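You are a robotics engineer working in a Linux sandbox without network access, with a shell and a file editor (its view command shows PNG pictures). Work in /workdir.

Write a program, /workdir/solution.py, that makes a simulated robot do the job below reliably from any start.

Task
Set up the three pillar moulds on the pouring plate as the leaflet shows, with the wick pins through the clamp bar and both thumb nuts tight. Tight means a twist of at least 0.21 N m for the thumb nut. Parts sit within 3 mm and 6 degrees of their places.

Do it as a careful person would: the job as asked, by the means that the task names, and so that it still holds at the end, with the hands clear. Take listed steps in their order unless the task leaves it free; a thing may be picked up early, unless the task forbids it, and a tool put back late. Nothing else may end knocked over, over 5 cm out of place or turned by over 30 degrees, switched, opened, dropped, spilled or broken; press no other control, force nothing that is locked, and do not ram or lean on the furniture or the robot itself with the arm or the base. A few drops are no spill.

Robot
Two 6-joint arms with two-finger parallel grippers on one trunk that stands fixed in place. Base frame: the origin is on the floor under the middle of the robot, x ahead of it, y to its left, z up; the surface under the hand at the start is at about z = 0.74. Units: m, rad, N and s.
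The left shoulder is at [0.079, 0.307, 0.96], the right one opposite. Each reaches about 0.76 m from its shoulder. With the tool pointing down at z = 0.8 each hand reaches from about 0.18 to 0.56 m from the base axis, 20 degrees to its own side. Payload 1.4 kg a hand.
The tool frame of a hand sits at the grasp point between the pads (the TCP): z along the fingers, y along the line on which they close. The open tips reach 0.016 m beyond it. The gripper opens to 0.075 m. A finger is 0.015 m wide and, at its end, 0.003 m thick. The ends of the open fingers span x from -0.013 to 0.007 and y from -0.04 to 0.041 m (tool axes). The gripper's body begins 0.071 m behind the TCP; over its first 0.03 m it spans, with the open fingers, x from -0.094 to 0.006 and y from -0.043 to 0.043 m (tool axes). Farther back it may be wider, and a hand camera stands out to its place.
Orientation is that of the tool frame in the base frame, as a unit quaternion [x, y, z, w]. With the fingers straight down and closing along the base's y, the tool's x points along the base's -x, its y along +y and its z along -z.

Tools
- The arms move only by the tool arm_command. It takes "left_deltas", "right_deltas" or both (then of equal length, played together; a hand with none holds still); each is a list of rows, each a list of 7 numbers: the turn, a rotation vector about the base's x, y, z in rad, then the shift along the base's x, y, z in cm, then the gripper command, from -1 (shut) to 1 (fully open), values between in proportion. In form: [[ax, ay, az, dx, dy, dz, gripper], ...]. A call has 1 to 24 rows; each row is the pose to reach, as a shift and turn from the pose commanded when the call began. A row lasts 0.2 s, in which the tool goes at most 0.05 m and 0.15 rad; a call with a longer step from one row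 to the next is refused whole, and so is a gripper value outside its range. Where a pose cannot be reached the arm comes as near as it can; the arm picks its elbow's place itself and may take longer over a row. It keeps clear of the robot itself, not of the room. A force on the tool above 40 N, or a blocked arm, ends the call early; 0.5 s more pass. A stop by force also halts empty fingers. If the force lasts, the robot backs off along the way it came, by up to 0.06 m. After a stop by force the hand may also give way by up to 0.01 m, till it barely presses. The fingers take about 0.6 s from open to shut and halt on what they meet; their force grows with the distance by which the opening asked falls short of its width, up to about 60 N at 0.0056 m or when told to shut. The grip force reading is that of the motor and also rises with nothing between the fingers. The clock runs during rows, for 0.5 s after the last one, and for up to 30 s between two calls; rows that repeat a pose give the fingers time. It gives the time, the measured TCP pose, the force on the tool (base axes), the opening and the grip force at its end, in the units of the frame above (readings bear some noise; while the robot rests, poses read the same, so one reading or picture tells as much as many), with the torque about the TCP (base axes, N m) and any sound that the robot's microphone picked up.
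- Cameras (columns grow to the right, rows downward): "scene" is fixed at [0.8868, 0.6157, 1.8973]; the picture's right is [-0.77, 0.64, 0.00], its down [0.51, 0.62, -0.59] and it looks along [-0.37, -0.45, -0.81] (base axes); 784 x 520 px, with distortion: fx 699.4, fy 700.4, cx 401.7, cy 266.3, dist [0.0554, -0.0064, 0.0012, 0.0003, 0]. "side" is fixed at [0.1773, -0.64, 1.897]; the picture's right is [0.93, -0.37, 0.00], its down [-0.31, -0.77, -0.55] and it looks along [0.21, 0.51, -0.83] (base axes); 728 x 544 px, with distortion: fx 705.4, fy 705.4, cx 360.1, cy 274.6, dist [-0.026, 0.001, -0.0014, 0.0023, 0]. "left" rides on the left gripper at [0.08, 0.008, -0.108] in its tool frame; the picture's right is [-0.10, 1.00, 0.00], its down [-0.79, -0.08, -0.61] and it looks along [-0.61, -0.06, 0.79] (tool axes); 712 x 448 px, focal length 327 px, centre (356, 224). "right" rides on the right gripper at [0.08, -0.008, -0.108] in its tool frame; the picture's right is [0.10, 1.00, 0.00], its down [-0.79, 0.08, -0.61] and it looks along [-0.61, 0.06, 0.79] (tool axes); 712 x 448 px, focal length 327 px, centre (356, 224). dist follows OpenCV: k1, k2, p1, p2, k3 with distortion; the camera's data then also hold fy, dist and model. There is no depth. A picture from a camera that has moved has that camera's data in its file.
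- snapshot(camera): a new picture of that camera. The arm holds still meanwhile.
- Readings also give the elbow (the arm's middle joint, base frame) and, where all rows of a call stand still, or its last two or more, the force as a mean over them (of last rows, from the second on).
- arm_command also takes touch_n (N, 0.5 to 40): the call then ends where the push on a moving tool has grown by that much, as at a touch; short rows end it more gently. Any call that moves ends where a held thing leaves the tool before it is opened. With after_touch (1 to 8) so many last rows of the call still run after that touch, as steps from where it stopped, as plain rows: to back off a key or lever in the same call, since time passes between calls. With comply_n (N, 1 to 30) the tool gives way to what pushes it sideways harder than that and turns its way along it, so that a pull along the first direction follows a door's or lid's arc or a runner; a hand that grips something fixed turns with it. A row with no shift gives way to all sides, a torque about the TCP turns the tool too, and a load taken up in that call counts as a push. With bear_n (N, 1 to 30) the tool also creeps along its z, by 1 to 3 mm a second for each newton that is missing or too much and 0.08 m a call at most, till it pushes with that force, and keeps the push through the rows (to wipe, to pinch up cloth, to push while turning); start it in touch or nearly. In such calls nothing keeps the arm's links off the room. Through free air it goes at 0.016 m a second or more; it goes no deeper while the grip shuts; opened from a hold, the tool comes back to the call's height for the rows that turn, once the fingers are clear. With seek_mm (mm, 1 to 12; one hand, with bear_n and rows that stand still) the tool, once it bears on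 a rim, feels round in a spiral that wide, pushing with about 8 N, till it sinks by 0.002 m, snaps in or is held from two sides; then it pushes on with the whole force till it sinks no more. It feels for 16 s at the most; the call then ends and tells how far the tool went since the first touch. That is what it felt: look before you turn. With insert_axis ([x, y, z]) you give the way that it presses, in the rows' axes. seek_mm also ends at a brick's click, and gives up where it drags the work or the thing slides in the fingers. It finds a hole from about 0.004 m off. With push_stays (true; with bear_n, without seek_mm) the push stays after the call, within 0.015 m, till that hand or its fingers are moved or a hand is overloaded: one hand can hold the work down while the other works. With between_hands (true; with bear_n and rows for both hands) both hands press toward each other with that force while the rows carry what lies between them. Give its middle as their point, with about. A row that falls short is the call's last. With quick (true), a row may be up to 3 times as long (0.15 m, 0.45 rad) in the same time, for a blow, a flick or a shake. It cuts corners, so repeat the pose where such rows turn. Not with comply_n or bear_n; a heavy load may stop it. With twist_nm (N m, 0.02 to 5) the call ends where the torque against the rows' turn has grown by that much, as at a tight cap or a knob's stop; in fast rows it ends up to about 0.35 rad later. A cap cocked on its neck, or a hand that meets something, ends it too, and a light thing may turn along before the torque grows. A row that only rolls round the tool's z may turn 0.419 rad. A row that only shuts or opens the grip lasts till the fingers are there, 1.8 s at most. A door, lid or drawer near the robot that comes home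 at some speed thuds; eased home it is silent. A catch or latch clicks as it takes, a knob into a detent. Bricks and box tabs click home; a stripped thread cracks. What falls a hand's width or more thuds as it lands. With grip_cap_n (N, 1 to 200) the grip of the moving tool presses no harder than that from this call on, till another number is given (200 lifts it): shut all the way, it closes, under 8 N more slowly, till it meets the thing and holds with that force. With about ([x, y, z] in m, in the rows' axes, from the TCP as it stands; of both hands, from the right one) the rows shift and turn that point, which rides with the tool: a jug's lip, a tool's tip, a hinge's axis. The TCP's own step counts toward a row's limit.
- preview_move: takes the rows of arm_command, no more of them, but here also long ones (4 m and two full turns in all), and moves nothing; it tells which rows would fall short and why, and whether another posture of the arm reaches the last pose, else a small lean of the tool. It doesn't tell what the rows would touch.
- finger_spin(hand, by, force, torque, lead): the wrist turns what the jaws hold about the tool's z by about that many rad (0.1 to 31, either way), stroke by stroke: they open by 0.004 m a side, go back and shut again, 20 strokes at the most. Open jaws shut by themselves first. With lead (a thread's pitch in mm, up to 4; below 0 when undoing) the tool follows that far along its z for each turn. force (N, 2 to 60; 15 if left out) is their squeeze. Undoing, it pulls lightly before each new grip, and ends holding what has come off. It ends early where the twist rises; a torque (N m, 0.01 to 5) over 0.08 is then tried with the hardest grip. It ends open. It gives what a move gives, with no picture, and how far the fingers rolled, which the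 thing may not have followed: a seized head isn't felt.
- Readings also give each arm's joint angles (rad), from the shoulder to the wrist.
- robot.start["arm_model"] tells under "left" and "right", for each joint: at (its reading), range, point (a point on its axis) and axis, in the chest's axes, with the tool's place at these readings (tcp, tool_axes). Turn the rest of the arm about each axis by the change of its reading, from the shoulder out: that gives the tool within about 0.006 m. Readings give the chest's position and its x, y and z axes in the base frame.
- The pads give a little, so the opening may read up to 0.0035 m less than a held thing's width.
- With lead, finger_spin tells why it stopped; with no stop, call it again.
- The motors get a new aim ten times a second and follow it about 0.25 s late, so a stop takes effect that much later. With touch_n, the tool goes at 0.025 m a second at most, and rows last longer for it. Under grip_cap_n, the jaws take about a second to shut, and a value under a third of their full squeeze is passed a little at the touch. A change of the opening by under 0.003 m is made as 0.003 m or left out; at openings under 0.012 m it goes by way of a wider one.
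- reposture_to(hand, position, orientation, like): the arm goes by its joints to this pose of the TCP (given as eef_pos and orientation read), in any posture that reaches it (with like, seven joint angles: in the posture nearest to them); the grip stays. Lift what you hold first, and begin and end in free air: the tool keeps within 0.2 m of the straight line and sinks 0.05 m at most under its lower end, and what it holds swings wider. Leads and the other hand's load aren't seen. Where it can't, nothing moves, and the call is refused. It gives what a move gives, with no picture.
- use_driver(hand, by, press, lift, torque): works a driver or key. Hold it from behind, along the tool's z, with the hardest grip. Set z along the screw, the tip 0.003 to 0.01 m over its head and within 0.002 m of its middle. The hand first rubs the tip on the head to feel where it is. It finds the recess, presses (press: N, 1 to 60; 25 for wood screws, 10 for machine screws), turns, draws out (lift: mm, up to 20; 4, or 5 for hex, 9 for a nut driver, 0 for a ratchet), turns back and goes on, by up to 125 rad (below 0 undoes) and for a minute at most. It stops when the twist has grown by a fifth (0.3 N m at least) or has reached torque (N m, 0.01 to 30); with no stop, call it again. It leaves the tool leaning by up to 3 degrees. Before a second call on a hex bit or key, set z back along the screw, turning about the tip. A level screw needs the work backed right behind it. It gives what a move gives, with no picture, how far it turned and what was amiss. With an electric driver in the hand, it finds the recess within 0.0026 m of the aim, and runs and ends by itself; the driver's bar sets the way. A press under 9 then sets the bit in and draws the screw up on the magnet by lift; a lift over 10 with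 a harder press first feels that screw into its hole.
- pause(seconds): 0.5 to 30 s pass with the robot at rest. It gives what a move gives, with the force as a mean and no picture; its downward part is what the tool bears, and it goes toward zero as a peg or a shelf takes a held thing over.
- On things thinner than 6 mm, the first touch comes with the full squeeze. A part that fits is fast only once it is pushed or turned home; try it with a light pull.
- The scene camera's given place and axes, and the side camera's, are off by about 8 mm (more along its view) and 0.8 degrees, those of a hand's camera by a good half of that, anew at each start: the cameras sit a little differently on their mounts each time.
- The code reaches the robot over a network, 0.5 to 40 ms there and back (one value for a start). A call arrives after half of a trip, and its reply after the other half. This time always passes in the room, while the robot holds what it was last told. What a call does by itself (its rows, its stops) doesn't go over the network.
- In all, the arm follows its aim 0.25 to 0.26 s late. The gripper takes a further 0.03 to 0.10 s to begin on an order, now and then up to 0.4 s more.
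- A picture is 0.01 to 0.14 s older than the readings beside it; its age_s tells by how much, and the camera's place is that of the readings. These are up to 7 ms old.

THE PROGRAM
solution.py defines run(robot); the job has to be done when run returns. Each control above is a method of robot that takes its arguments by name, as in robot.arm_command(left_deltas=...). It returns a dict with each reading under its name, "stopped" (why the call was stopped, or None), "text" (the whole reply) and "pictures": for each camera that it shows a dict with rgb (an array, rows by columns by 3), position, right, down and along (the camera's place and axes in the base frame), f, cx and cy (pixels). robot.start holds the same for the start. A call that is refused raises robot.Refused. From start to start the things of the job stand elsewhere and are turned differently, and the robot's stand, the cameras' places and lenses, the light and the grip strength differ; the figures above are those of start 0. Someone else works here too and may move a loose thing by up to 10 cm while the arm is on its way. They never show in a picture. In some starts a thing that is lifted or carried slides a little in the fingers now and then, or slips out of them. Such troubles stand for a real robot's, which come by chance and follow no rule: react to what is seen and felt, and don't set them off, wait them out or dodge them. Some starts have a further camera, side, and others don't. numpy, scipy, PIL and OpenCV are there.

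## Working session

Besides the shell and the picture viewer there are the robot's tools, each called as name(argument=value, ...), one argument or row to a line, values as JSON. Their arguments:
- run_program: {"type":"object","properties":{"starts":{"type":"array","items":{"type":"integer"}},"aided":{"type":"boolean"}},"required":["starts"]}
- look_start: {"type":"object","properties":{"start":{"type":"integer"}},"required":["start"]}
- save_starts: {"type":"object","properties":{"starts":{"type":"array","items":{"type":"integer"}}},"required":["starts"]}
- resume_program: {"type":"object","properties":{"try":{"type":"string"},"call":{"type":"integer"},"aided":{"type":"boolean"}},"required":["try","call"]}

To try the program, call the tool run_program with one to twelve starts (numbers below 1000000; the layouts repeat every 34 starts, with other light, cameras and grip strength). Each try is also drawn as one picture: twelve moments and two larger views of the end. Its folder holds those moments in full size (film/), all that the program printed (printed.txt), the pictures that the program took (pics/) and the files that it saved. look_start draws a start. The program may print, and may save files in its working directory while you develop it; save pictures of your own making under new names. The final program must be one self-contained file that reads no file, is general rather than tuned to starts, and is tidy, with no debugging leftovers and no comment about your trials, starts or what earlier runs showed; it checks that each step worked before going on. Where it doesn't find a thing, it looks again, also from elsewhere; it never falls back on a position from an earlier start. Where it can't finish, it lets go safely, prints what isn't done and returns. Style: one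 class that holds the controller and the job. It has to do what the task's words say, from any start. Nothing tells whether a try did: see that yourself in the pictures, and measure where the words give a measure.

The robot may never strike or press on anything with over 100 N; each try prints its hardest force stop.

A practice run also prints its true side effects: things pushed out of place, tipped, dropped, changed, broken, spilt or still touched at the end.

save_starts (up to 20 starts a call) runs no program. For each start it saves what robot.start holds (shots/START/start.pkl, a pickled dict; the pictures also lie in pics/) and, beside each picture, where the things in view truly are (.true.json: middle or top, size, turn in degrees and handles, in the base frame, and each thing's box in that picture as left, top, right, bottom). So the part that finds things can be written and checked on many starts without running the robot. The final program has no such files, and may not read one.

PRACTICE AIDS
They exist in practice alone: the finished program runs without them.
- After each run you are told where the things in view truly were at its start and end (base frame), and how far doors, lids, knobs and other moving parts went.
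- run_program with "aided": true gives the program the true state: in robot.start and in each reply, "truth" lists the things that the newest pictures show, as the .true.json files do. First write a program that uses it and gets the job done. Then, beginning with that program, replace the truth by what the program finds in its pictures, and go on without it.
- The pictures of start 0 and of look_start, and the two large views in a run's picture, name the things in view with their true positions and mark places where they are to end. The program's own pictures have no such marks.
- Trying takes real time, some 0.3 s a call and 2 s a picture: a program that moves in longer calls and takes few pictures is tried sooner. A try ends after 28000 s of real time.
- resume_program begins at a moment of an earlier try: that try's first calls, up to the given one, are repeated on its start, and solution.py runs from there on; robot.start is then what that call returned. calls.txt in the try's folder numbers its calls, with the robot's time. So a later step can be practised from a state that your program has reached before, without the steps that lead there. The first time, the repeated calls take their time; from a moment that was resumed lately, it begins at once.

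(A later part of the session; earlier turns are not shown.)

```bash
cd /workdir; ls; wc -l src/*.py; cat src/a_head.py
```

```text
dev
pics
runs
shots
solution.py
src
start0
v
  269 src/a_head.py
  138 src/b_belief.py
  340 src/c_vision.py
  126 src/d_motion.py
   43 src/e_plan.py
  134 src/f_job.py
   23 src/g_nuts.py
  104 src/z_dev.py
 1177 total
"""Sets up the pillar mould rack: seals, wick pins, tubes, clamp bar, collars and thumb nuts.

Lengths are in mm, angles in rad, poses are 4 x 4 matrices. The hand cameras measure each part by
fitting its edges. One Kalman filter holds the parts' poses together with the errors of the arms
and of the camera mounts, so every picture also calibrates the arm that took it.
"""
from functools import cache, partial
from types import SimpleNamespace as Record

import cv2
import numpy as np
from scipy.spatial import ConvexHull
from scipy.spatial.transform import Rotation

HANDS = ('left', 'right')
JOINTS = [0, 1, 3, 4, 5, 6]             # the six real joints among the seven readings
FRICTION = np.array([4, 8, 6, 4, 6, 4]) / 1000      # by how much each joint trails its command
STIFFNESS = np.array([80, 80, 80, 10, 10, 10])      # of the joints, in N m per rad
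DEG = np.pi / 180
BOARD = 751.                            # the height of the work board
OPEN = 75.
POCKETS = {'hexagon': (6, 26, -78), 'round': (0, 28, 0), 'square': (4, 24, 78)}   # sides, half width, place
STUDS = (-130, 130)
STUD_TOP = 142.5
NEEDED = {'plate': 1, 'wick pin': 3, 'clamp bar': 1, 'collar': 2, 'thumb nut': 2,
          **{f'{form} {part}': 1 for form in POCKETS for part in ('seal', 'tube')}}
FINGER_OUTLINE = np.array([[-36.9, .3, -28.5], [-14, -.7, -.1], [-5.7, -.7, 8.7], [-2.1, -.2, 14.6], [5.7, .1, 14.6],
                           [7.8, 1.7, 13.1], [8.8, 4.7, -8.9], [9.6, 6.7, -19.7], [9.2, 20.8, -52]])
GOOD = .5                               # the share of a part's edges that a picture has to show
HUES = {'round seal': 178, 'hexagon seal': 27, 'square seal': 340, 'clamp bar': 18, 'thumb nut': 43}
TRUNK = np.array([[1, 0, 0, 163], [0, 1, 0, 420], [0, -1, 0, 420], [0, 0, 1, 852.]])
LEAFLET = np.array([[0, -1, 0, -145], [0, 0, 1, 290.]])      # the space behind the plate, in the plate's frame
STEP = 7.5 * DEG                        # by how much a nut is turned in a row
BACK = 70.                              # how far the hand stands back from a part to look at it
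PAD = np.array([2.3, 0, 11])             # the point of the tool frame that is put on a part's axis


def pose(place=(0, 0, 0), turn=None, yaw=0.):
    T = twist([*place, 0, 0, yaw])
    if turn is not None:
        T[:3, :3] = turn
    return T


def twist(x):
    """The pose, or poses, for rows of a shift and a rotation vector."""
    x = np.array(x, float)
    T = np.tile(np.eye(4), x.shape[:-1] + (1, 1))
    T[..., :3, :3] = Rotation.from_rotvec(x[..., 3:]).as_matrix()
    T[..., :3, 3] = x[..., :3]
    return T


def inv(T):
    return np.linalg.inv(T)


def put(T, points):
    return points @ np.swapaxes(T[..., :3, :3], -1, -2) + T[..., None, :3, 3]


def shifted(T, by):
    return pose(by) @ T


def gap(A, B):
    """The shift and the rotation vector that lead from pose A to pose B, in the outer frame's axes."""
    turn = Rotation.from_matrix(B[..., :3, :3] @ np.swapaxes(A[..., :3, :3], -1, -2))
    return np.concatenate([B[..., :3, 3] - A[..., :3, 3], turn.as_rotvec()], -1)


def moved(T, by):
    """The inverse of gap: T shifted and turned about its own origin."""
    return pose(T[:3, 3] + by[:3], Rotation.from_rotvec(by[3:]).as_matrix() @ T[:3, :3])


def skew(v):
    return np.array([[0, -v[2], v[1]], [v[2], 0, -v[0]], [-v[1], v[0], 0]])


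def adjoint(T):
    R = T[:3, :3]
    return np.block([[R, skew(T[:3, 3]) @ R], [np.zeros((3, 3)), R]])


def spread(across, up, tilt, turn):
    """A pose covariance from standard deviations in mm and degrees."""
    return np.diag(np.square([across, across, up, tilt * DEG, tilt * DEG, turn * DEG]))


def pointing(tilt, yaw):
    """The tool's orientation with the fingers tilted from straight down toward the heading yaw."""
    return Rotation.from_euler('ZY', [yaw, np.pi - tilt]).as_matrix()


def grip(shape, tilt, along=0.):
    """The tool's pose in the frame of a part that it holds, with the fingers closing along the part's y."""
    T = pose([along, 0, 0], pointing(tilt, 0)) @ pose(-PAD)
    return shifted(T, [0, 0, shape.tips - put(T, gripper(0).cloud[:8])[:, 2].min()])


def alike(shape):
    """The turns that leave a part as it is."""
    count = shape.sides or 24
    return twist(np.outer(np.arange(count) * 2 * np.pi / count, np.eye(6)[5]))


def heading(T):
    return np.arctan2(T[1, 0], T[0, 0])


def flats(sides):
    angle = (np.arange(sides or 24) + (sides == 6) / 2) * 2 * np.pi / (sides or 24)
    return np.c_[np.cos(angle), np.sin(angle)]


def corners(sides, half, x):
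    N, h = flats(sides), np.resize(half, sides)
    return np.array([np.linalg.solve(N[[i - 1, i]], h[[i - 1, i]]) for i in range(sides)]) + [x, 0]


def line(a, b, step):
    """Samples of an edge: rows of a point, the edge's direction and the length that the sample stands for."""
    a, b = np.array(a, float), np.array(b, float)
    length = np.linalg.norm(b - a)
    n = max(2, int(length / step))
    return np.c_[a + (np.arange(n)[:, None] + .5) / n * (b - a), np.tile([*(b - a) / length, length / n], (n, 1))]


def ring(sides, half, z, x=0, step=2.):
    if sides:
        C = np.c_[corners(sides, half, x), np.full(sides, z)]
        return np.vstack([line(C[i - 1], C[i], step) for i in range(sides)])
    n = max(12, int(2 * np.pi * half / step))
    c, s = np.cos(np.arange(n) * 2 * np.pi / n), np.sin(np.arange(n) * 2 * np.pi / n)
    return np.c_[x + half * c, half * s, np.full(n, z), -s, c, 0 * c, np.full(n, 2 * np.pi * half / n)]


def prism(sides, half, z0, z1, x=0):
    """The faces of an upright prism: rows of the outward normal and the offset."""
    N = flats(sides)
    return np.vstack([np.c_[N, np.zeros(len(N)), np.resize(half, len(N)) + N[:, 0] * x], [0, 0, 1, z1], [0, 0, -1, -z0]])


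def model(rings, walls, solids, soft=False, **facts):
    """A part's look and bulk. Its origin is the middle of its underside.

    rings: level edges (sides, half width, z, x), walls: (sides, half width, z0, z1, x),
    solids: a wall's numbers and the half width and floor of a hole in it, or None.
    """
    edges = [ring(*r, step=2. if np.max(r[1]) < 100 else 5.) for r in rings]
    edges += [line([*c, z0], [*c, z1], 2.) for sides, half, z0, z1, x in walls if sides for c in corners(sides, half, x)]
    bodies = [(prism(*s[:5]), s[5] and prism(s[0], s[5][0], s[5][1], s[3] + 1, s[4])) for s in solids]
    cloud = np.vstack([ring(sides, half, z, x, 9.)[::6 if np.max(half) < 5 else 1, :3] for sides, half, z0, z1, x, _ in solids
                       for z in np.linspace(z0, z1, 2 + int((z1 - z0) / (5 if np.max(half) < 5 else 20)))])
    middle = (cloud.min(0) + cloud.max(0)) / 2
    return Record(edges=np.vstack(edges), rods=[w[1:] for w in walls if not w[0]], bodies=bodies, cloud=cloud,
                  feet=np.array([[x, 0, 0.] for x in np.array([-1, 1]) * (cloud[:, 0].max() if facts['sides'] else 0)]),
                  soft=soft, middle=middle, radius=np.linalg.norm(cloud - middle, axis=1).max(), **facts)


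def kit():
    """The models of the parts.

    sides: symmetry (0 is round), width: across the grip, tips: the fingertips' height in the grip,
    tone: points that show the part's colour.
    """
    parts = {}
    rings, walls = [(4, (149.6, 44.6), .5, 0), (4, (149.6, 44.6), 11.6, 0)], []
    solids = [(4, (149.8, 44.8), 0, 12, 0, None)]
    for form, (n, a, x) in POCKETS.items():
        rim, boss = a + .45 + 3.15 * (np.cos(np.pi / n) if n else 1), a - 5.9
        rings += [(n, rim, 12, x), (n, rim, 16.9, x), (n, a + .45, 15.5, x), (n, a + .45, 12, x)]
        solids += [(n, rim, 12, 15.5, x, (a + .45, 0)), (n, rim, 15.5, 17, x, (a + 1.8, 0))]
        parts[form + ' seal'] = model(
            [(n, half, z, 0) for half, z in ((a, .8), (a, 11.7), (boss, 12), (boss, 18.4), (boss - 1.5, 20), (13.65, 20),
                                             (12.45, 18.8), (12.45, 12))],
            [(n, a, .8, 11.7, 0), (n, boss, 12, 18.4, 0)],
            [(n, a, .8, 11.7, 0, None), (n, boss, 11.7, 18.4, 0, (12.45, 12)), (n, boss - 1.5, 18.4, 20, 0, (13.65, 12))],
            sides=n, width=2 * boss, tips=12.6, soft=True, tone=ring(n, a - 3, 12)[:, :3])
        parts[form + ' tube'] = model(
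            [(n, a - 3, 0, 0), (n, a - 3, 85, 0), (n, a - 5.5, 84.8, 0)], [(n, a - 3, 0, 85, 0)],
            [(n, a - 3, 0, 85, 0, (a - 5.5, -1))], sides=n, width=2 * a - 6, tips=54, tone=ring(n, a - 3, 60)[:, :3])
    for x in STUDS:
        rings += [(0, 3.9, 12, x), (0, 2.9, STUD_TOP, x)]
        walls += [(0, 3.95, 12, 140, x)]
        solids += [(0, 4, 12, 140.5, x, None), (0, 2.9, 140.5, STUD_TOP, x, None)]
    parts['plate'] = model(rings, walls, solids, sides=1, width=63.2, tips=12.8, tone=line([-145, 38, 12], [145, 38, 12], 9)[:, :3])
    parts['wick pin'] = model([(0, 11.8, .2, 0), (0, 12, 4.4, 0)], [(0, 1.5, 4.4, 107, 0)],
                              [(0, 12, 0, 4.4, 0, None), (0, 1.5, 4.4, 108, 0, None)],
                              sides=0, width=3, tips=42, tone=ring(0, 7, 4.4)[:, :3])
    parts['clamp bar'] = model(
        [(4, (150, 11), 0, 0), (4, (150, 11), 12, 0)] + [(0, 4.55, 12, x) for x in STUDS]
        + [(0, 2.8, 12, x) for _, _, x in POCKETS.values()], [(4, (150, 11), 0, 12, 0)], [(4, (150, 11), 0, 12, 0, None)],
        sides=2, width=22, tips=2, tone=line([-145, 7, 12], [145, 7, 12], 9)[:, :3])
    parts['collar'] = model([(0, 11, .2, 0), (0, 11, 9, 0), (0, 4.4, 8.1, 0)], [(0, 11, 0, 9, 0)],
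                            [(0, 11, 0, 8.1, 0, (4.4, -1)), (0, 11, 8.1, 9, 0, (5.5, -1))],
                            sides=0, width=22, tips=1.5, tone=ring(0, 8, 9)[:, :3])
    parts['thumb nut'] = model([(0, 14.7, 4, 0), (0, 14.7, 14, 0), (0, 13.7, 15.1, 0), (0, 4.3, 15, 0), (0, 9.3, 0, 0)],
                               [(0, 14.7, 4, 14, 0)],
                               [(0, 9.3, 0, 4, 0, None), (0, 14.7, 4, 14, 0, None), (0, 13.7, 14, 15, 0, None)],
                               sides=0, width=29, tips=3, tone=ring(0, 9, 15)[:, :3])
    return parts


def squeezed(shape, ratio):
    """The model of a soft part that the fingers have narrowed along its y."""
    def narrow(faces):
        faces = faces / [1, ratio, 1, 1]
        return faces / np.linalg.norm(faces[:, :3], axis=1)[:, None]

    edges = shape.edges * [1, ratio, 1, 1, ratio, 1, 1]
    edges[:, 3:6] /= np.linalg.norm(edges[:, 3:6], axis=1)[:, None]
    bodies = [(narrow(body), None if hole is None else narrow(hole)) for body, hole in shape.bodies]
    return Record(**{**vars(shape), 'edges': edges, 'rods': [], 'bodies': bodies})


@cache
def gripper(opening):
    """The hand in its tool frame as convex bodies: the fingers, the body, the wrist and the camera."""
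    def slab(*rows):
        return [(x, y, z) for z, x0, x1, y0, y1 in rows for x in (x0, x1) for y in (y0, y1)]

    knee = (-19, -32, 10, 0, 8)
    finger = [slab((14.6, -2.2, 5.8, 0, 2.5), (11, -5, 8, 0, 3.3), knee),
              slab(knee, (-42, -60, 10, 0, 18), (-54, -95, 10, 0, 24), (-71, -95, 10, 0, 25))]
    pieces = [(np.array(p) + [0, opening / 2, 0]) * [1, side, 1] for side in (-1, 1) for p in finger]
    pieces += [slab((-62, -94, 7, -43, 43), (-110, -94, 7, -43, 43)), slab((-110, -80, -8, -36, 36), (-205, -80, -8, -36, 36)),
               slab((-105, 0, 70, -12, 12), (-128, 0, 70, -12, 12)),
               slab((-97, 90, 91, -22, 22), (-118, 66, 109, -22, 22), (-139, 84, 85, -22, 22))]
    faces = [np.unique(ConvexHull(p).equations.round(6), axis=0) * [1, 1, 1, -1] for p in pieces]
    edges = np.vstack([line(*(FINGER_OUTLINE[i:i + 2] + [0, opening / 2, 0]) * [1, side, 1], 2.)
                       for side in (-1, 1) for i in range(len(FINGER_OUTLINE) - 1)])
    return Record(faces=faces, bodies=[(f + [0, 0, 0, 1.2], None) for f in faces[:5]], cloud=np.vstack(pieces), edges=edges,
                  rods=[], middle=np.array([-40., 0, -45]), radius=120.)


def apart(bodies, points):
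    """The least distance of the points from any of the convex bodies."""
    faces = np.vstack(bodies)
    starts = np.cumsum([0] + [len(body) for body in bodies[:-1]])
    return np.maximum.reduceat(points @ faces[:, :3].T - faces[:, 3], starts, axis=1).min()


def carried(T, faces):
    """The faces of a body that has been moved to the pose T."""
    normals = faces[:, :3] @ T[:3, :3].T
    return np.c_[normals, faces[:, 3] + normals @ T[:3, 3]]


def crossing(faces, grow, points, eye):
    """The stretch of each line of sight, from its point (0) to the eye (1), that lies inside a convex body."""
    a = points @ faces[:, :3].T - faces[:, 3] - grow
    d = faces[:, :3] @ eye - faces[:, 3] - grow - a
    t = -a / np.where(np.abs(d) < 1e-9, 1e-9, d)
    return np.where(d <= -1e-9, t, 0).max(1), np.where(d > -1e-9, t, 1).min(1)


def hidden(shape, points, eye):
    result = np.zeros(len(points), bool)
    for body, hole in shape.bodies:
        enter, leave = crossing(body, -.3, points, eye)
        hit = leave > enter
        if hole is not None and hit.any():
            first, last = crossing(hole, .3, points[hit], eye)
            hit[hit] = (first > enter[hit] + 1e-6) | (last < leave[hit] - 1e-6)
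        result |= hit
    return result
```

```bash
cd /workdir; cat src/b_belief.py src/c_vision.py
```

```text
class MouldRack:
    """The controller and the job."""

    def __init__(self, robot):
        self.robot, self.reply = robot, robot.start
        self.kit = kit()
        self.P = np.zeros((0, 0))
        self.nodes, self.things = [], []
        self.arms = {hand: self.make_arm(hand) for hand in HANDS}
        self.plate = self.site = None
        self.dice = np.random.default_rng(0)

    # ---- The filter: a tree of uncertain poses ----

    def add_node(self, T, parent, covariance, **facts):
        n = len(self.P)
        self.P = np.pad(self.P, (0, 6))
        self.P[n:, n:] = covariance
        self.nodes.append(Record(T=T, parent=parent, block=slice(n, n + 6), **facts))
        return self.nodes[-1]

    def add_thing(self, name, T):
        self.things.append(self.add_node(T, None, self.resting(30, 20), name=name, shape=self.kit[name], placed=False))
        return self.things[-1]

    @staticmethod
    def resting(across, turn):
        return spread(across, .15, .1, turn)

    def reset(self, node, T, parent, covariance):
        """Forgets what was known of a node and gives it a pose relative to a parent."""
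        node.T, node.parent = T, parent
        self.P[node.block] = self.P[:, node.block] = 0
        self.P[node.block, node.block] = covariance

    def locate(self, node):
        """A node's pose in the base frame, and how it changes in its own axes with the filter's state."""
        J = np.zeros((6, len(self.P)))
        if node is None:
            return np.eye(4), J
        T, J = self.locate(node.parent)
        if hasattr(node, 'hand'):
            arm = self.arms[node.hand]
            F, rates = self.forward(arm, arm.q + arm.offset.T)
            link = inv(arm.foot) @ F
            T, J = T @ link, adjoint(inv(link)) @ J
            J[:, arm.offset.block] = np.kron(np.eye(2), F[:3, :3].T) @ rates
        J = adjoint(inv(node.T)) @ J
        J[:, node.block] += np.eye(6)
        return T @ node.T, J

    def where(self, node):
        return self.locate(node)[0]

    def correct(self, G, H, pull):
        """A Kalman update by a measurement of G x with information H and information vector pull."""
        K = self.P @ G.T @ inv(np.eye(6) + H @ G @ self.P @ G.T)
        x = K @ pull
        self.P -= K @ H @ G @ self.P
        self.P = (self.P + self.P.T) / 2
        for node in self.nodes:
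            node.T = node.T + x[node.block] if node.T.ndim == 1 else node.T @ twist(x[node.block])

    # ---- The arms ----

    def make_arm(self, hand):
        spec, chest = self.reply['arm_model'][hand], 1000 * np.array(self.reply['chest position'])
        points = 1000 * np.array(spec['point'])[JOINTS] + chest
        axes = np.array(spec['axis'])[JOINTS]
        axes /= np.linalg.norm(axes, axis=1)[:, None]
        screws = np.zeros((6, 4, 4))
        for K, axis, point in zip(screws, axes, points):
            K[:3, :3], K[:3, 3] = skew(axis), np.cross(point, axis)
        tool = pose(1000 * np.array(spec['tcp']) + chest, Rotation.from_matrix(np.transpose(spec['tool_axes'])).as_matrix())
        arm = Record(hand=hand, points=points, axes=axes, screws=screws, zero=np.array(spec['at'])[JOINTS], zero_tool=tool,
                     limits=np.array(spec['range'])[JOINTS].T, foot=pose(points[0]), grip=OPEN, load=None,
                     mounted=False, sag=np.zeros(6), friction=FRICTION.copy())
        arm.limits[0, 2] = .4       # the elbow never comes straight
        self.read(arm)
        arm.aim = arm.seen_at = arm.reading
        picture = self.reply['pictures'][hand]
        camera = pose(1000 * np.array(picture['position']), Rotation.from_matrix(
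            np.c_[picture['right'], picture['down'], picture['along']]).as_matrix())
        arm.offset = self.add_node(np.zeros(6), None, np.diag(np.square([.7, .8, .8, 1.8, 1.8, 1.8])) * DEG ** 2)
        arm.base = self.add_node(arm.foot, None, spread(6, 4, .5, .5))
        arm.tool = self.add_node(np.eye(4), arm.base, spread(.5, .5, .12, .12), hand=hand)
        arm.camera = self.add_node(inv(arm.reading) @ camera, arm.tool, spread(4, 6, .6, .4))
        return arm

    def other(self, arm):
        return self.arms[HANDS[arm.hand == 'left']]

    def read(self, arm):
        r, hand = self.reply, arm.hand
        arm.reading = pose(1000 * np.array(r[hand + '_eef_pos']), Rotation.from_quat(r[hand + '_orientation']).as_matrix())
        arm.q = self.backward(arm, arm.reading, np.array(r[hand + '_joint angles'])[JOINTS], arm.limits + [[-1], [1]], 2)[0]
        arm.opening = 1000 * r[hand + '_width']

    @staticmethod
    def forward(arm, q):
        """The tool's pose for joint angles q, and its rates of shift and turn for each joint."""
        T, points, axes = np.tile(np.eye(4), q.shape[:-1] + (1, 1)), [], []
        for i, K in enumerate(arm.screws):
            points.append(T[..., :3, :3] @ arm.points[i] + T[..., :3, 3])
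            axes.append(T[..., :3, :3] @ arm.axes[i])
            angle = (q[..., i] - arm.zero[i])[..., None, None]
            T = T @ (np.eye(4) + np.sin(angle) * K + (1 - np.cos(angle)) * (K @ K))
        T = T @ arm.zero_tool
        points, axes = np.stack(points, -2), np.stack(axes, -2)
        return T, np.swapaxes(np.concatenate([np.cross(axes, T[..., None, :3, 3] - points), axes], -1), -1, -2)

    def backward(self, arm, T, q, limits, rounds):
        """Joint angles for poses T, from the guess q on, and by how much they miss."""
        weight = np.array([1, 1, 1, 200, 200, 200.])
        for _ in range(rounds):
            F, rates = self.forward(arm, q)
            J = rates * weight[:, None]
            step = np.linalg.solve(np.swapaxes(J, -1, -2) @ J + 10 * np.eye(6),
                                   np.swapaxes(J, -1, -2) @ (gap(F, T) * weight)[..., None])[..., 0]
            q = np.clip(q + step / np.maximum(1, np.abs(step).max(-1, keepdims=True) / .5), *limits)
        return q, np.linalg.norm(gap(self.forward(arm, q)[0], T) * weight, axis=-1)

    def true_pose(self, arm, q):
        """Where the tool truly is at joint readings q."""
        return arm.base.T @ inv(arm.foot) @ self.forward(arm, q + arm.offset.T)[0] @ arm.tool.T

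    def joints_for(self, arm, T, guess=None):
        """The joint readings at which the tool truly is at T, and by how much they miss."""
        T = arm.foot @ inv(arm.base.T) @ T @ inv(arm.tool.T)
        rounds = 6
        if guess is None:
            out = T[..., :2, 3] - arm.points[0, :2]
            guess = [0, .4, 1.5, .8, 1.57, 0] + np.arctan2(out[..., 1:], out[..., :1]) * np.eye(6)[0] * arm.axes[0, 2]
            rounds = 14
        q, miss = self.backward(arm, T, guess + arm.offset.T, arm.limits + arm.offset.T + [[.02], [-.02]], rounds)
        return q - arm.offset.T, miss

    # ---- Seeing ----

    def view(self, arm, picture):
        """Prepares a hand camera's picture. The small error of the arm's model is partly new in each."""
        keep = .7 * np.exp(-np.linalg.norm(gap(arm.seen_at, arm.reading) * [1, 1, 1, 200, 200, 200]) / 50)
        block = arm.tool.block
        arm.tool.T = twist(keep * gap(np.eye(4), arm.tool.T))
        self.P[block] *= keep
        self.P[:, block] *= keep
        self.P[block, block] += (1 - keep ** 2) * spread(.5, .5, .12, .12)
        arm.seen_at = arm.reading
        image = cv2.GaussianBlur(picture['rgb'].astype(np.float32), (0, 0), .5)
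        return Record(arm=arm, image=image, f=picture['f'], centre=np.array([picture['cx'], picture['cy']]) - .5,
                      hand=gripper(round(arm.opening) + (arm.load is not None)), grain=None)

    @staticmethod
    def pixels(view, points):
        return view.f * points[..., :2] / np.maximum(points[..., 2:], 1) + view.centre

    @staticmethod
    def inside(view, uv, margin=3):
        return ((uv > margin) & (uv < np.array(view.image.shape[1::-1]) - 1 - margin)).all(-1)

    def blockers(self, view, thing=None):
        """What may hide a thing: shapes with their poses in the camera's frame."""
        back = inv(self.where(view.arm.camera))
        other = self.other(view.arm)
        return [(t.shape, back @ self.where(t)) for t in self.things if t is not thing] + [
            (view.hand, inv(view.arm.camera.T)), (gripper(round(other.opening)), back @ self.where(other.tool))]

    def outline(self, view, shape, blockers, T):
        """The visible edge samples of a shape at pose T in the camera's frame, and which share of it they are."""
        eye, edges = inv(T)[:3, 3], [shape.edges]
        for radius, z0, z1, x in shape.rods:
            out = eye[:2] - [x, 0]
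            if np.linalg.norm(out) > 1.05 * radius:
                for angle in np.arctan2(out[1], out[0]) + np.array([-1, 1]) * np.arccos(radius / np.linalg.norm(out)):
                    foot = [x + radius * np.cos(angle), radius * np.sin(angle)]
                    edges.append(line([*foot, z0], [*foot, z1], 3.))
        edges = np.vstack(edges)
        if shape is not view.hand:
            edges = edges[~hidden(shape, edges[:, :3], eye)]
        points = put(T, edges[:, :3])
        shown = (points[:, 2] > 20) & self.inside(view, self.pixels(view, points))
        rays = points / np.linalg.norm(points, axis=1)[:, None]
        for other, U in blockers:
            middle = put(U, other.middle)[0]
            near = shown & (np.linalg.norm(np.cross(rays, middle), axis=1) < other.radius + 3)
            if near.any():
                shown[near] = ~hidden(other, put(inv(U), points[near]), inv(U)[:3, 3])
        edges, points = edges[shown], points[shown]
        along = 10 * (self.pixels(view, points + .1 * edges[:, 3:6] @ T[:3, :3].T) - self.pixels(view, points))
        scale = np.linalg.norm(along, axis=1) + 1e-9
        return Record(points=edges[:, :3], normals=along[:, ::-1] * [-1, 1] / scale[:, None],
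                      weights=np.minimum(scale * edges[:, 6] / 3, 1), share=shown.mean() if len(shown) else 0)

    def slopes(self, view, edge, T):
        """How each sample moves across its edge in the picture as the shape moves in its own axes."""
        points = put(T, edge.points)
        across = view.f / points[:, 2:] * np.c_[edge.normals, -(edge.normals * points[:, :2]).sum(1) / points[:, 2]]
        across = across @ T[:3, :3]
        return self.pixels(view, points), np.c_[across, np.cross(edge.points, across)]

    @staticmethod
    def steps(view, uv, normals, reach):
        """Colour steps along each sample's normal: their distances and how clear they are."""
        offsets = np.arange(-reach - 1, reach + 1.1, .5)
        grid = uv[:, None] + offsets[:, None] * normals[:, None]
        lines = [cv2.remap(view.image, (grid + k * normals[:, None, ::-1] * [1, -1]).astype(np.float32), None,
                           cv2.INTER_CUBIC, borderMode=cv2.BORDER_REPLICATE) for k in (-1, 0, 1)]
        profile = sum(lines) / 3
        slope = np.linalg.norm(profile[:, 2:] - profile[:, :-2], axis=2)
        a, b, c = slope[:, :-2], slope[:, 1:-1], slope[:, 2:]
        askew = np.linalg.norm(lines[2] - lines[0], axis=2)[:, 2:-2] / 2
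        clear = np.where((b > a) & (b >= c) & (b > 4), b ** 2 / (b ** 2 + 10 ** 2 + 6 * askew ** 2), 0)
        best = np.argsort(-clear, 1)[:, :5]
        places = offsets[2:-2] + .25 * (a - c) / np.minimum(a - 2 * b + c, -1e-6)
        return np.take_along_axis(places, best, 1), np.take_along_axis(clear, best, 1)

    def fit(self, view, trace, T, S, x):
        """Draws an outline onto the picture's edges, from T moved by x on, with S as the prior covariance of x."""
        result = Record(score=0., x=x, size=0., share=0.)
        for widths in ((2.5, 2.5, 2, 1.6, 1.3), (1.2, 1, .8, .7, .7, .7)):
            U = T @ twist(x)
            edge = trace(U)
            if edge.weights.sum() < 6:
                return result
            start = self.pixels(view, put(U, edge.points))
            places, clear = self.steps(view, start, edge.normals, int(3 * widths[0]))
            for width in widths:
                uv, J = self.slopes(view, edge, T @ twist(x))
                off = places - ((uv - start) * edge.normals).sum(1)[:, None]
                match = clear * np.exp(-.5 * (off / width) ** 2)
                total = match.sum(1)
                weights = edge.weights * total / (total + .3)
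                H = J.T @ (J * weights[:, None]) / (1.3 * width) ** 2
                pull = J.T @ (edge.weights * (match * off).sum(1) / (total + .3)) / (1.3 * width) ** 2 + H @ x
                x = S @ np.linalg.solve(np.eye(6) + H @ S, pull)
        return Record(score=weights.sum() / edge.weights.sum(), x=x, H=H, pull=pull, size=edge.weights.sum(), share=edge.share)

    def rate(self, view, edge, poses):
        """How well the grain of the picture runs along an outline at each of many poses."""
        if view.grain is None:
            gx, gy = (cv2.Sobel(view.image, cv2.CV_32F, dx, 1 - dx) / 8 for dx in (1, 0))
            xx, xy, yy = (gx * gx).sum(2), (gx * gy).sum(2), (gy * gy).sum(2)
            view.grain = cv2.GaussianBlur(np.dstack([xx - yy, 2 * xy]) / (xx + yy + 8 ** 2)[..., None], (0, 0), 1.8)
        some = slice(None, None, 1 + len(edge.points) // 90)
        nx, ny = edge.normals[some].T
        grain = cv2.remap(view.grain, self.pixels(view, put(poses, edge.points[some])).astype(np.float32), None, cv2.INTER_LINEAR)
        return (grain[..., 0] * (nx * nx - ny * ny) + grain[..., 1] * 2 * nx * ny) @ edge.weights[some] / edge.weights[some].sum()

    def doubt(self, view, edge, T, S):
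        """By how many pixels an outline may be off."""
        J = self.slopes(view, edge, T)[1]
        return np.sqrt(np.einsum('ij,jk,ik->i', J, S, J).mean()) if edge.weights.sum() > 6 else 0

    def hunt(self, view, trace, T, S):
        """The best fit of an outline whose pose is T give or take S; trace gives the outline for a pose."""
        edge = trace(T)
        starts, doubt = [np.zeros(6)], self.doubt(view, edge, T, S)
        if doubt > 2.2:
            J = self.slopes(view, edge, T)[1]
            values, vectors = np.linalg.eigh(S)
            root = vectors * np.sqrt(np.maximum(values, 0))
            X = 1.3 * self.dice.standard_normal((int(min(300 * doubt, 8000)), 6)) @ root.T
            for jitter in (.3, .15, .07):
                elite = X[np.argsort(-self.rate(view, edge, T @ twist(X)))[:40]]
                X = np.vstack([elite, np.repeat(elite, 25, 0) + jitter * self.dice.standard_normal((1000, 6)) @ root.T])
            for x in X[np.argsort(-self.rate(view, edge, T @ twist(X)))[:300]]:
                if len(starts) < 4 and all(np.std(J @ (x - s)) > 2 for s in starts):
                    starts.append(x)
        return max((self.fit(view, trace, T, S, x) for x in starts), key=lambda f: f.score)

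    def expect(self, view, node):
        """A node's pose in the camera's frame, how that changes with the state, and its covariance."""
        (W, J), (C, JC) = self.locate(node), self.locate(view.arm.camera)
        G = J - adjoint(inv(W) @ C) @ JC
        return inv(C) @ W, G, G @ self.P @ G.T

    def accept(self, G, found, bias):
        """Feeds a fit to the filter, allowing for a bias, in mm, that all its edges share."""
        soften = inv(np.eye(6) + found.H @ spread(bias, bias, bias / 2, bias / 2))
        self.correct(G, soften @ found.H, soften @ found.pull)

    def see_fingers(self, view):
        """Measures from the open fingers how the camera sits on its mount."""
        camera = view.arm.camera
        T = inv(camera.T)
        G = np.zeros((6, len(self.P)))
        G[:, camera.block] = -adjoint(camera.T)
        found = self.hunt(view, partial(self.outline, view, view.hand, []), T, G @ self.P @ G.T)
        if found.score > .55:
            self.accept(G, found, .5)
        return found.score > .55

    def measure(self, view, thing, slack):
        """Fits one thing to the picture. Returns the score, or None where too little of it shows.

        slack: how far the thing may have been shifted without the filter's knowledge.
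        """
        T, G, S = self.expect(view, thing)
        trace = partial(self.outline, view, thing.shape, self.blockers(view, thing))
        share = trace(T).share
        if share < (.25 if thing.shape.radius < 100 else .05):
            return None
        slack = slack * (share > .2)
        found = self.hunt(view, trace, T, S + slack)
        if found.size < 15:
            return None
        if found.score > GOOD:
            blur = inv(found.H + 1e-6 * np.eye(6)) + spread(.3, .3, .2, .2)
            if found.x @ np.linalg.solve(S + blur, found.x) > 14:
                self.P[thing.block, thing.block] += 4 * slack
            self.accept(G, found, np.linalg.norm(T[:3, 3]) / 1500)
        return found.score

    def align(self, view, things):
        """Where the camera's own pose is in doubt, fits all standing things as one."""
        T, G, S = self.expect(view, things[0])
        members = [(t.shape, self.blockers(view, t), inv(self.where(things[0])) @ self.where(t)) for t in things]

        def trace(U):
            edges = [self.outline(view, shape, [(s, U @ inv(T) @ B) for s, B in blockers[:-2]] + blockers[-2:], U @ link)
                     for shape, blockers, link in members]
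            return Record(points=np.vstack([put(link, e.points) for e, (_, _, link) in zip(edges, members)]), share=1.,
                          normals=np.vstack([e.normals for e in edges]), weights=np.concatenate([e.weights for e in edges]))

        if self.doubt(view, trace(T), T, S) > 3:
            found = self.hunt(view, trace, T, S)
            if found.score < GOOD - .08 or found.size < 60:
                return False
            self.accept(G, found, .7)
        return True

    def slack(self, thing):
        """How far a thing may have shifted since the last picture: on the board, or between the fingers."""
        if thing.placed:
            return np.zeros((6, 6))
        if thing.parent is None or thing.parent is self.plate:
            return self.resting(1, 1)
        A = adjoint(inv(thing.T) @ pose(PAD))
        return A @ np.diag(np.square([1, .2, 1, .2 * DEG, 1.5 * DEG, .3 * DEG])) @ A.T

    def study(self, view):
        """Measures every thing that is near enough to the camera, the most prominent first."""
        eye = self.where(view.arm.camera)[:3, 3]
        for thing in self.things:
            thing.score, thing.distance = None, np.linalg.norm(self.where(thing)[:3, 3] - eye)
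        near = sorted((t for t in self.things if t.distance < 330 + 2 * t.shape.radius), key=lambda t: t.distance / t.shape.radius)
        standing = [t for t in near if t.parent is None or t.parent is self.plate]
        view.aligned = not standing or self.align(view, standing)
        if view.aligned:
            for thing in near:
                thing.score = self.measure(view, thing, self.slack(thing))

    def tinted(self, view, name, T):
        """Whether the picture has a part's colour where the part would be."""
        uv = self.pixels(view, put(T, self.kit[name].tone))
        uv = uv[self.inside(view, uv)].astype(int)
        if not len(uv):
            return False
        hue, saturation, _ = cv2.cvtColor(np.median(view.image[uv[:, 1], uv[:, 0]], 0)[None, None] / 255, cv2.COLOR_RGB2HSV)[0, 0]
        if name not in HUES:
            return saturation < .45
        return saturation > .3 and abs((hue - HUES[name] + 180) % 360 - 180) < 22

    def look(self, arm):
        view = self.view(arm, self.robot.snapshot(camera=arm.hand)['pictures'][arm.hand])
        if not arm.mounted and arm.opening > OPEN - 2:
            arm.mounted = self.see_fingers(view)
        self.study(view)
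        return view

    # ---- Finding ----

    def scan(self, view, name, spots, yaws):
        """Fits of a kind of part that stands upright within 30 mm of one of the spots."""
        shape, blockers = self.kit[name], self.blockers(view)
        camera, J = self.locate(view.arm.camera)
        back, grid, leads = inv(camera), np.mgrid[-30:31:3, -30:31:3, :1].reshape(3, -1).T, []
        for spot in spots:
            for yaw in yaws:
                W = pose(spot, yaw=yaw)
                edge = self.outline(view, shape, blockers[-2:], back @ W)
                if edge.share < .3 or edge.weights.sum() < 12:
                    break
                poses = np.tile(W, (len(grid), 1, 1))
                poses[:, :3, 3] += grid
                rates = np.where(self.vacant(poses[:, :3, 3]), self.rate(view, edge, back @ poses), -1)
                leads.append((rates.max(), poses[rates.argmax()]))
        finds, tried = [], []
        for _, W in sorted(leads, key=lambda lead: -lead[0])[:40]:
            near = sum(np.linalg.norm(W[:3, 3] - other) < 15 for other in tried)
            if len(tried) < 8 and near < 2 and self.tinted(view, name, back @ W):
                tried.append(W[:3, 3])
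                G = adjoint(inv(back @ W)) @ J
                S = self.resting(2.5, np.ptp(yaws[:2]) / DEG / 2) + G @ self.P @ G.T * np.outer(*2 * [[0, 0, 1, 1, 1, 0]])
                fit = self.hunt(view, partial(self.outline, view, shape, blockers), back @ W, S)
                if fit.score > GOOD and fit.share > .5 and fit.size > 12:
                    finds.append(Record(name=name, fit=fit, seen=back @ W @ twist(fit.x)))
        return finds

    def vacant(self, points, margin=8):
        """Whether points lie clear of the known things' footprints."""
        free = np.ones(len(points), bool)
        for thing in self.things:
            if thing.parent is None:
                faces = carried(self.where(thing), max((body for body, _ in thing.shape.bodies), key=lambda b: b[:-2, 3].sum() / len(b)))
                free &= (points @ faces[:-2, :3].T - faces[:-2, 3]).max(1) > margin
        return free

    def missing(self):
        return [name for name, count in NEEDED.items() if sum(t.name == name for t in self.things) < count]

    def adopt(self, view, finds):
        """Takes the best of the fits as the things that are missing."""
        for find in sorted(finds, key=lambda f: -f.fit.score):
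            W = self.where(view.arm.camera) @ find.seen
            if find.name in self.missing() and self.vacant(W[None, :3, 3])[0]:
                T, G, _ = self.expect(view, self.add_thing(find.name, pose([*W[:2, 3], BOARD], yaw=heading(W))))
                find.fit.pull = find.fit.H @ gap(np.eye(4), inv(T) @ find.seen)
                self.accept(G, find.fit, .4)

    def peer(self, point, turns=(-.5, 0, .5), hands=HANDS):
        """Looks at a point of the board from above all things, with the hand that gets there best."""
        options = []
        for arm in (self.arms[hand] for hand in hands):
            out = np.arctan2(*(point - arm.points[0])[1::-1])
            for tilt in np.arange(0, 51, 10) * DEG:
                poses = np.array([pose(point, pointing(tilt, out + turn)) @ pose([10, 0, -200 / np.cos(tilt)]) for turn in turns])
                options += [(cost + 2 * tilt, arm, T) for cost, T in zip(self.strain(arm, poses), poses) if cost < np.inf]
        for _, arm, T in sorted(options, key=lambda option: option[0])[:4]:
            arm.grip = OPEN
            if self.reach(arm, T):
                return self.look(arm)
        return None

    def find_plate(self):
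        yaws = np.r_[-102:-77:3, 78:103:3] * DEG
        for x, y in ((460, 170), (460, 30), (460, 310), (580, 170), (380, 170), (580, 30), (580, 310)):
            view = self.peer(np.array([x, y, BOARD]), hands=HANDS[:1])
            if view:
                spots = np.mgrid[-60:121:60, -120:121:60, :1].reshape(3, -1).T + [x, y, BOARD]
                self.adopt(view, self.scan(view, 'plate', spots, yaws))
            for thing in self.things:
                if thing.name == 'plate':
                    return thing
        raise RuntimeError('the pouring plate is not to be seen')

    def in_sight(self, view, points):
        """Which points of the base frame a picture shows, well inside its frame and not too far off."""
        camera = self.where(view.arm.camera)
        seen = put(inv(camera), points)
        shown = (seen[:, 2] > 20) & self.inside(view, self.pixels(view, seen), 22) & (np.linalg.norm(seen, axis=1) < 400)
        for shape, U in self.blockers(view):
            shown &= ~hidden(shape, put(inv(U), seen), inv(U)[:3, 3])
        return shown

    def find(self, near):
        """Searches the board for the loose parts that are missing, from the point near outward."""
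        tiles = put(self.site, np.mgrid[-360:361:60, -210:91:60, :1].reshape(3, -1).T) * [1, 1, 0] + [0, 0, BOARD]
        for turns in ((-.5, 0, .5), (-1.3, -1, 1, 1.3)):
            unseen, point = self.vacant(tiles, -20), np.r_[near[:2], BOARD]
            while self.missing() and unseen.any():
                view = self.peer(point, turns)
                if view and view.aligned:
                    shown = self.in_sight(view, tiles + [0, 0, 5])
                    self.adopt(view, [find for name in self.missing() for find in self.scan(view, name, tiles[shown], self.headings(name))])
                    unseen &= ~shown
                unseen &= np.linalg.norm(tiles - point, axis=1) > 45
                costs = np.linalg.norm(tiles - point, axis=1) + .5 * np.linalg.norm(tiles - near, axis=1)
                first = tiles[np.where(unseen, costs, np.inf).argmin()]
                point = tiles[unseen & (np.linalg.norm(tiles - first, axis=1) < 130)].mean(0) if unseen.any() else point
                unseen &= (tiles != first).any(1) | (np.linalg.norm(first - point) < 45)
        return not self.missing()

    def headings(self, name):
        sides = self.kit[name].sides
        count = 45 if name == 'clamp bar' else 24 // sides if sides else 1
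        return heading(self.site) + np.arange(count) * 2 * np.pi / max(sides, 1) / count
```

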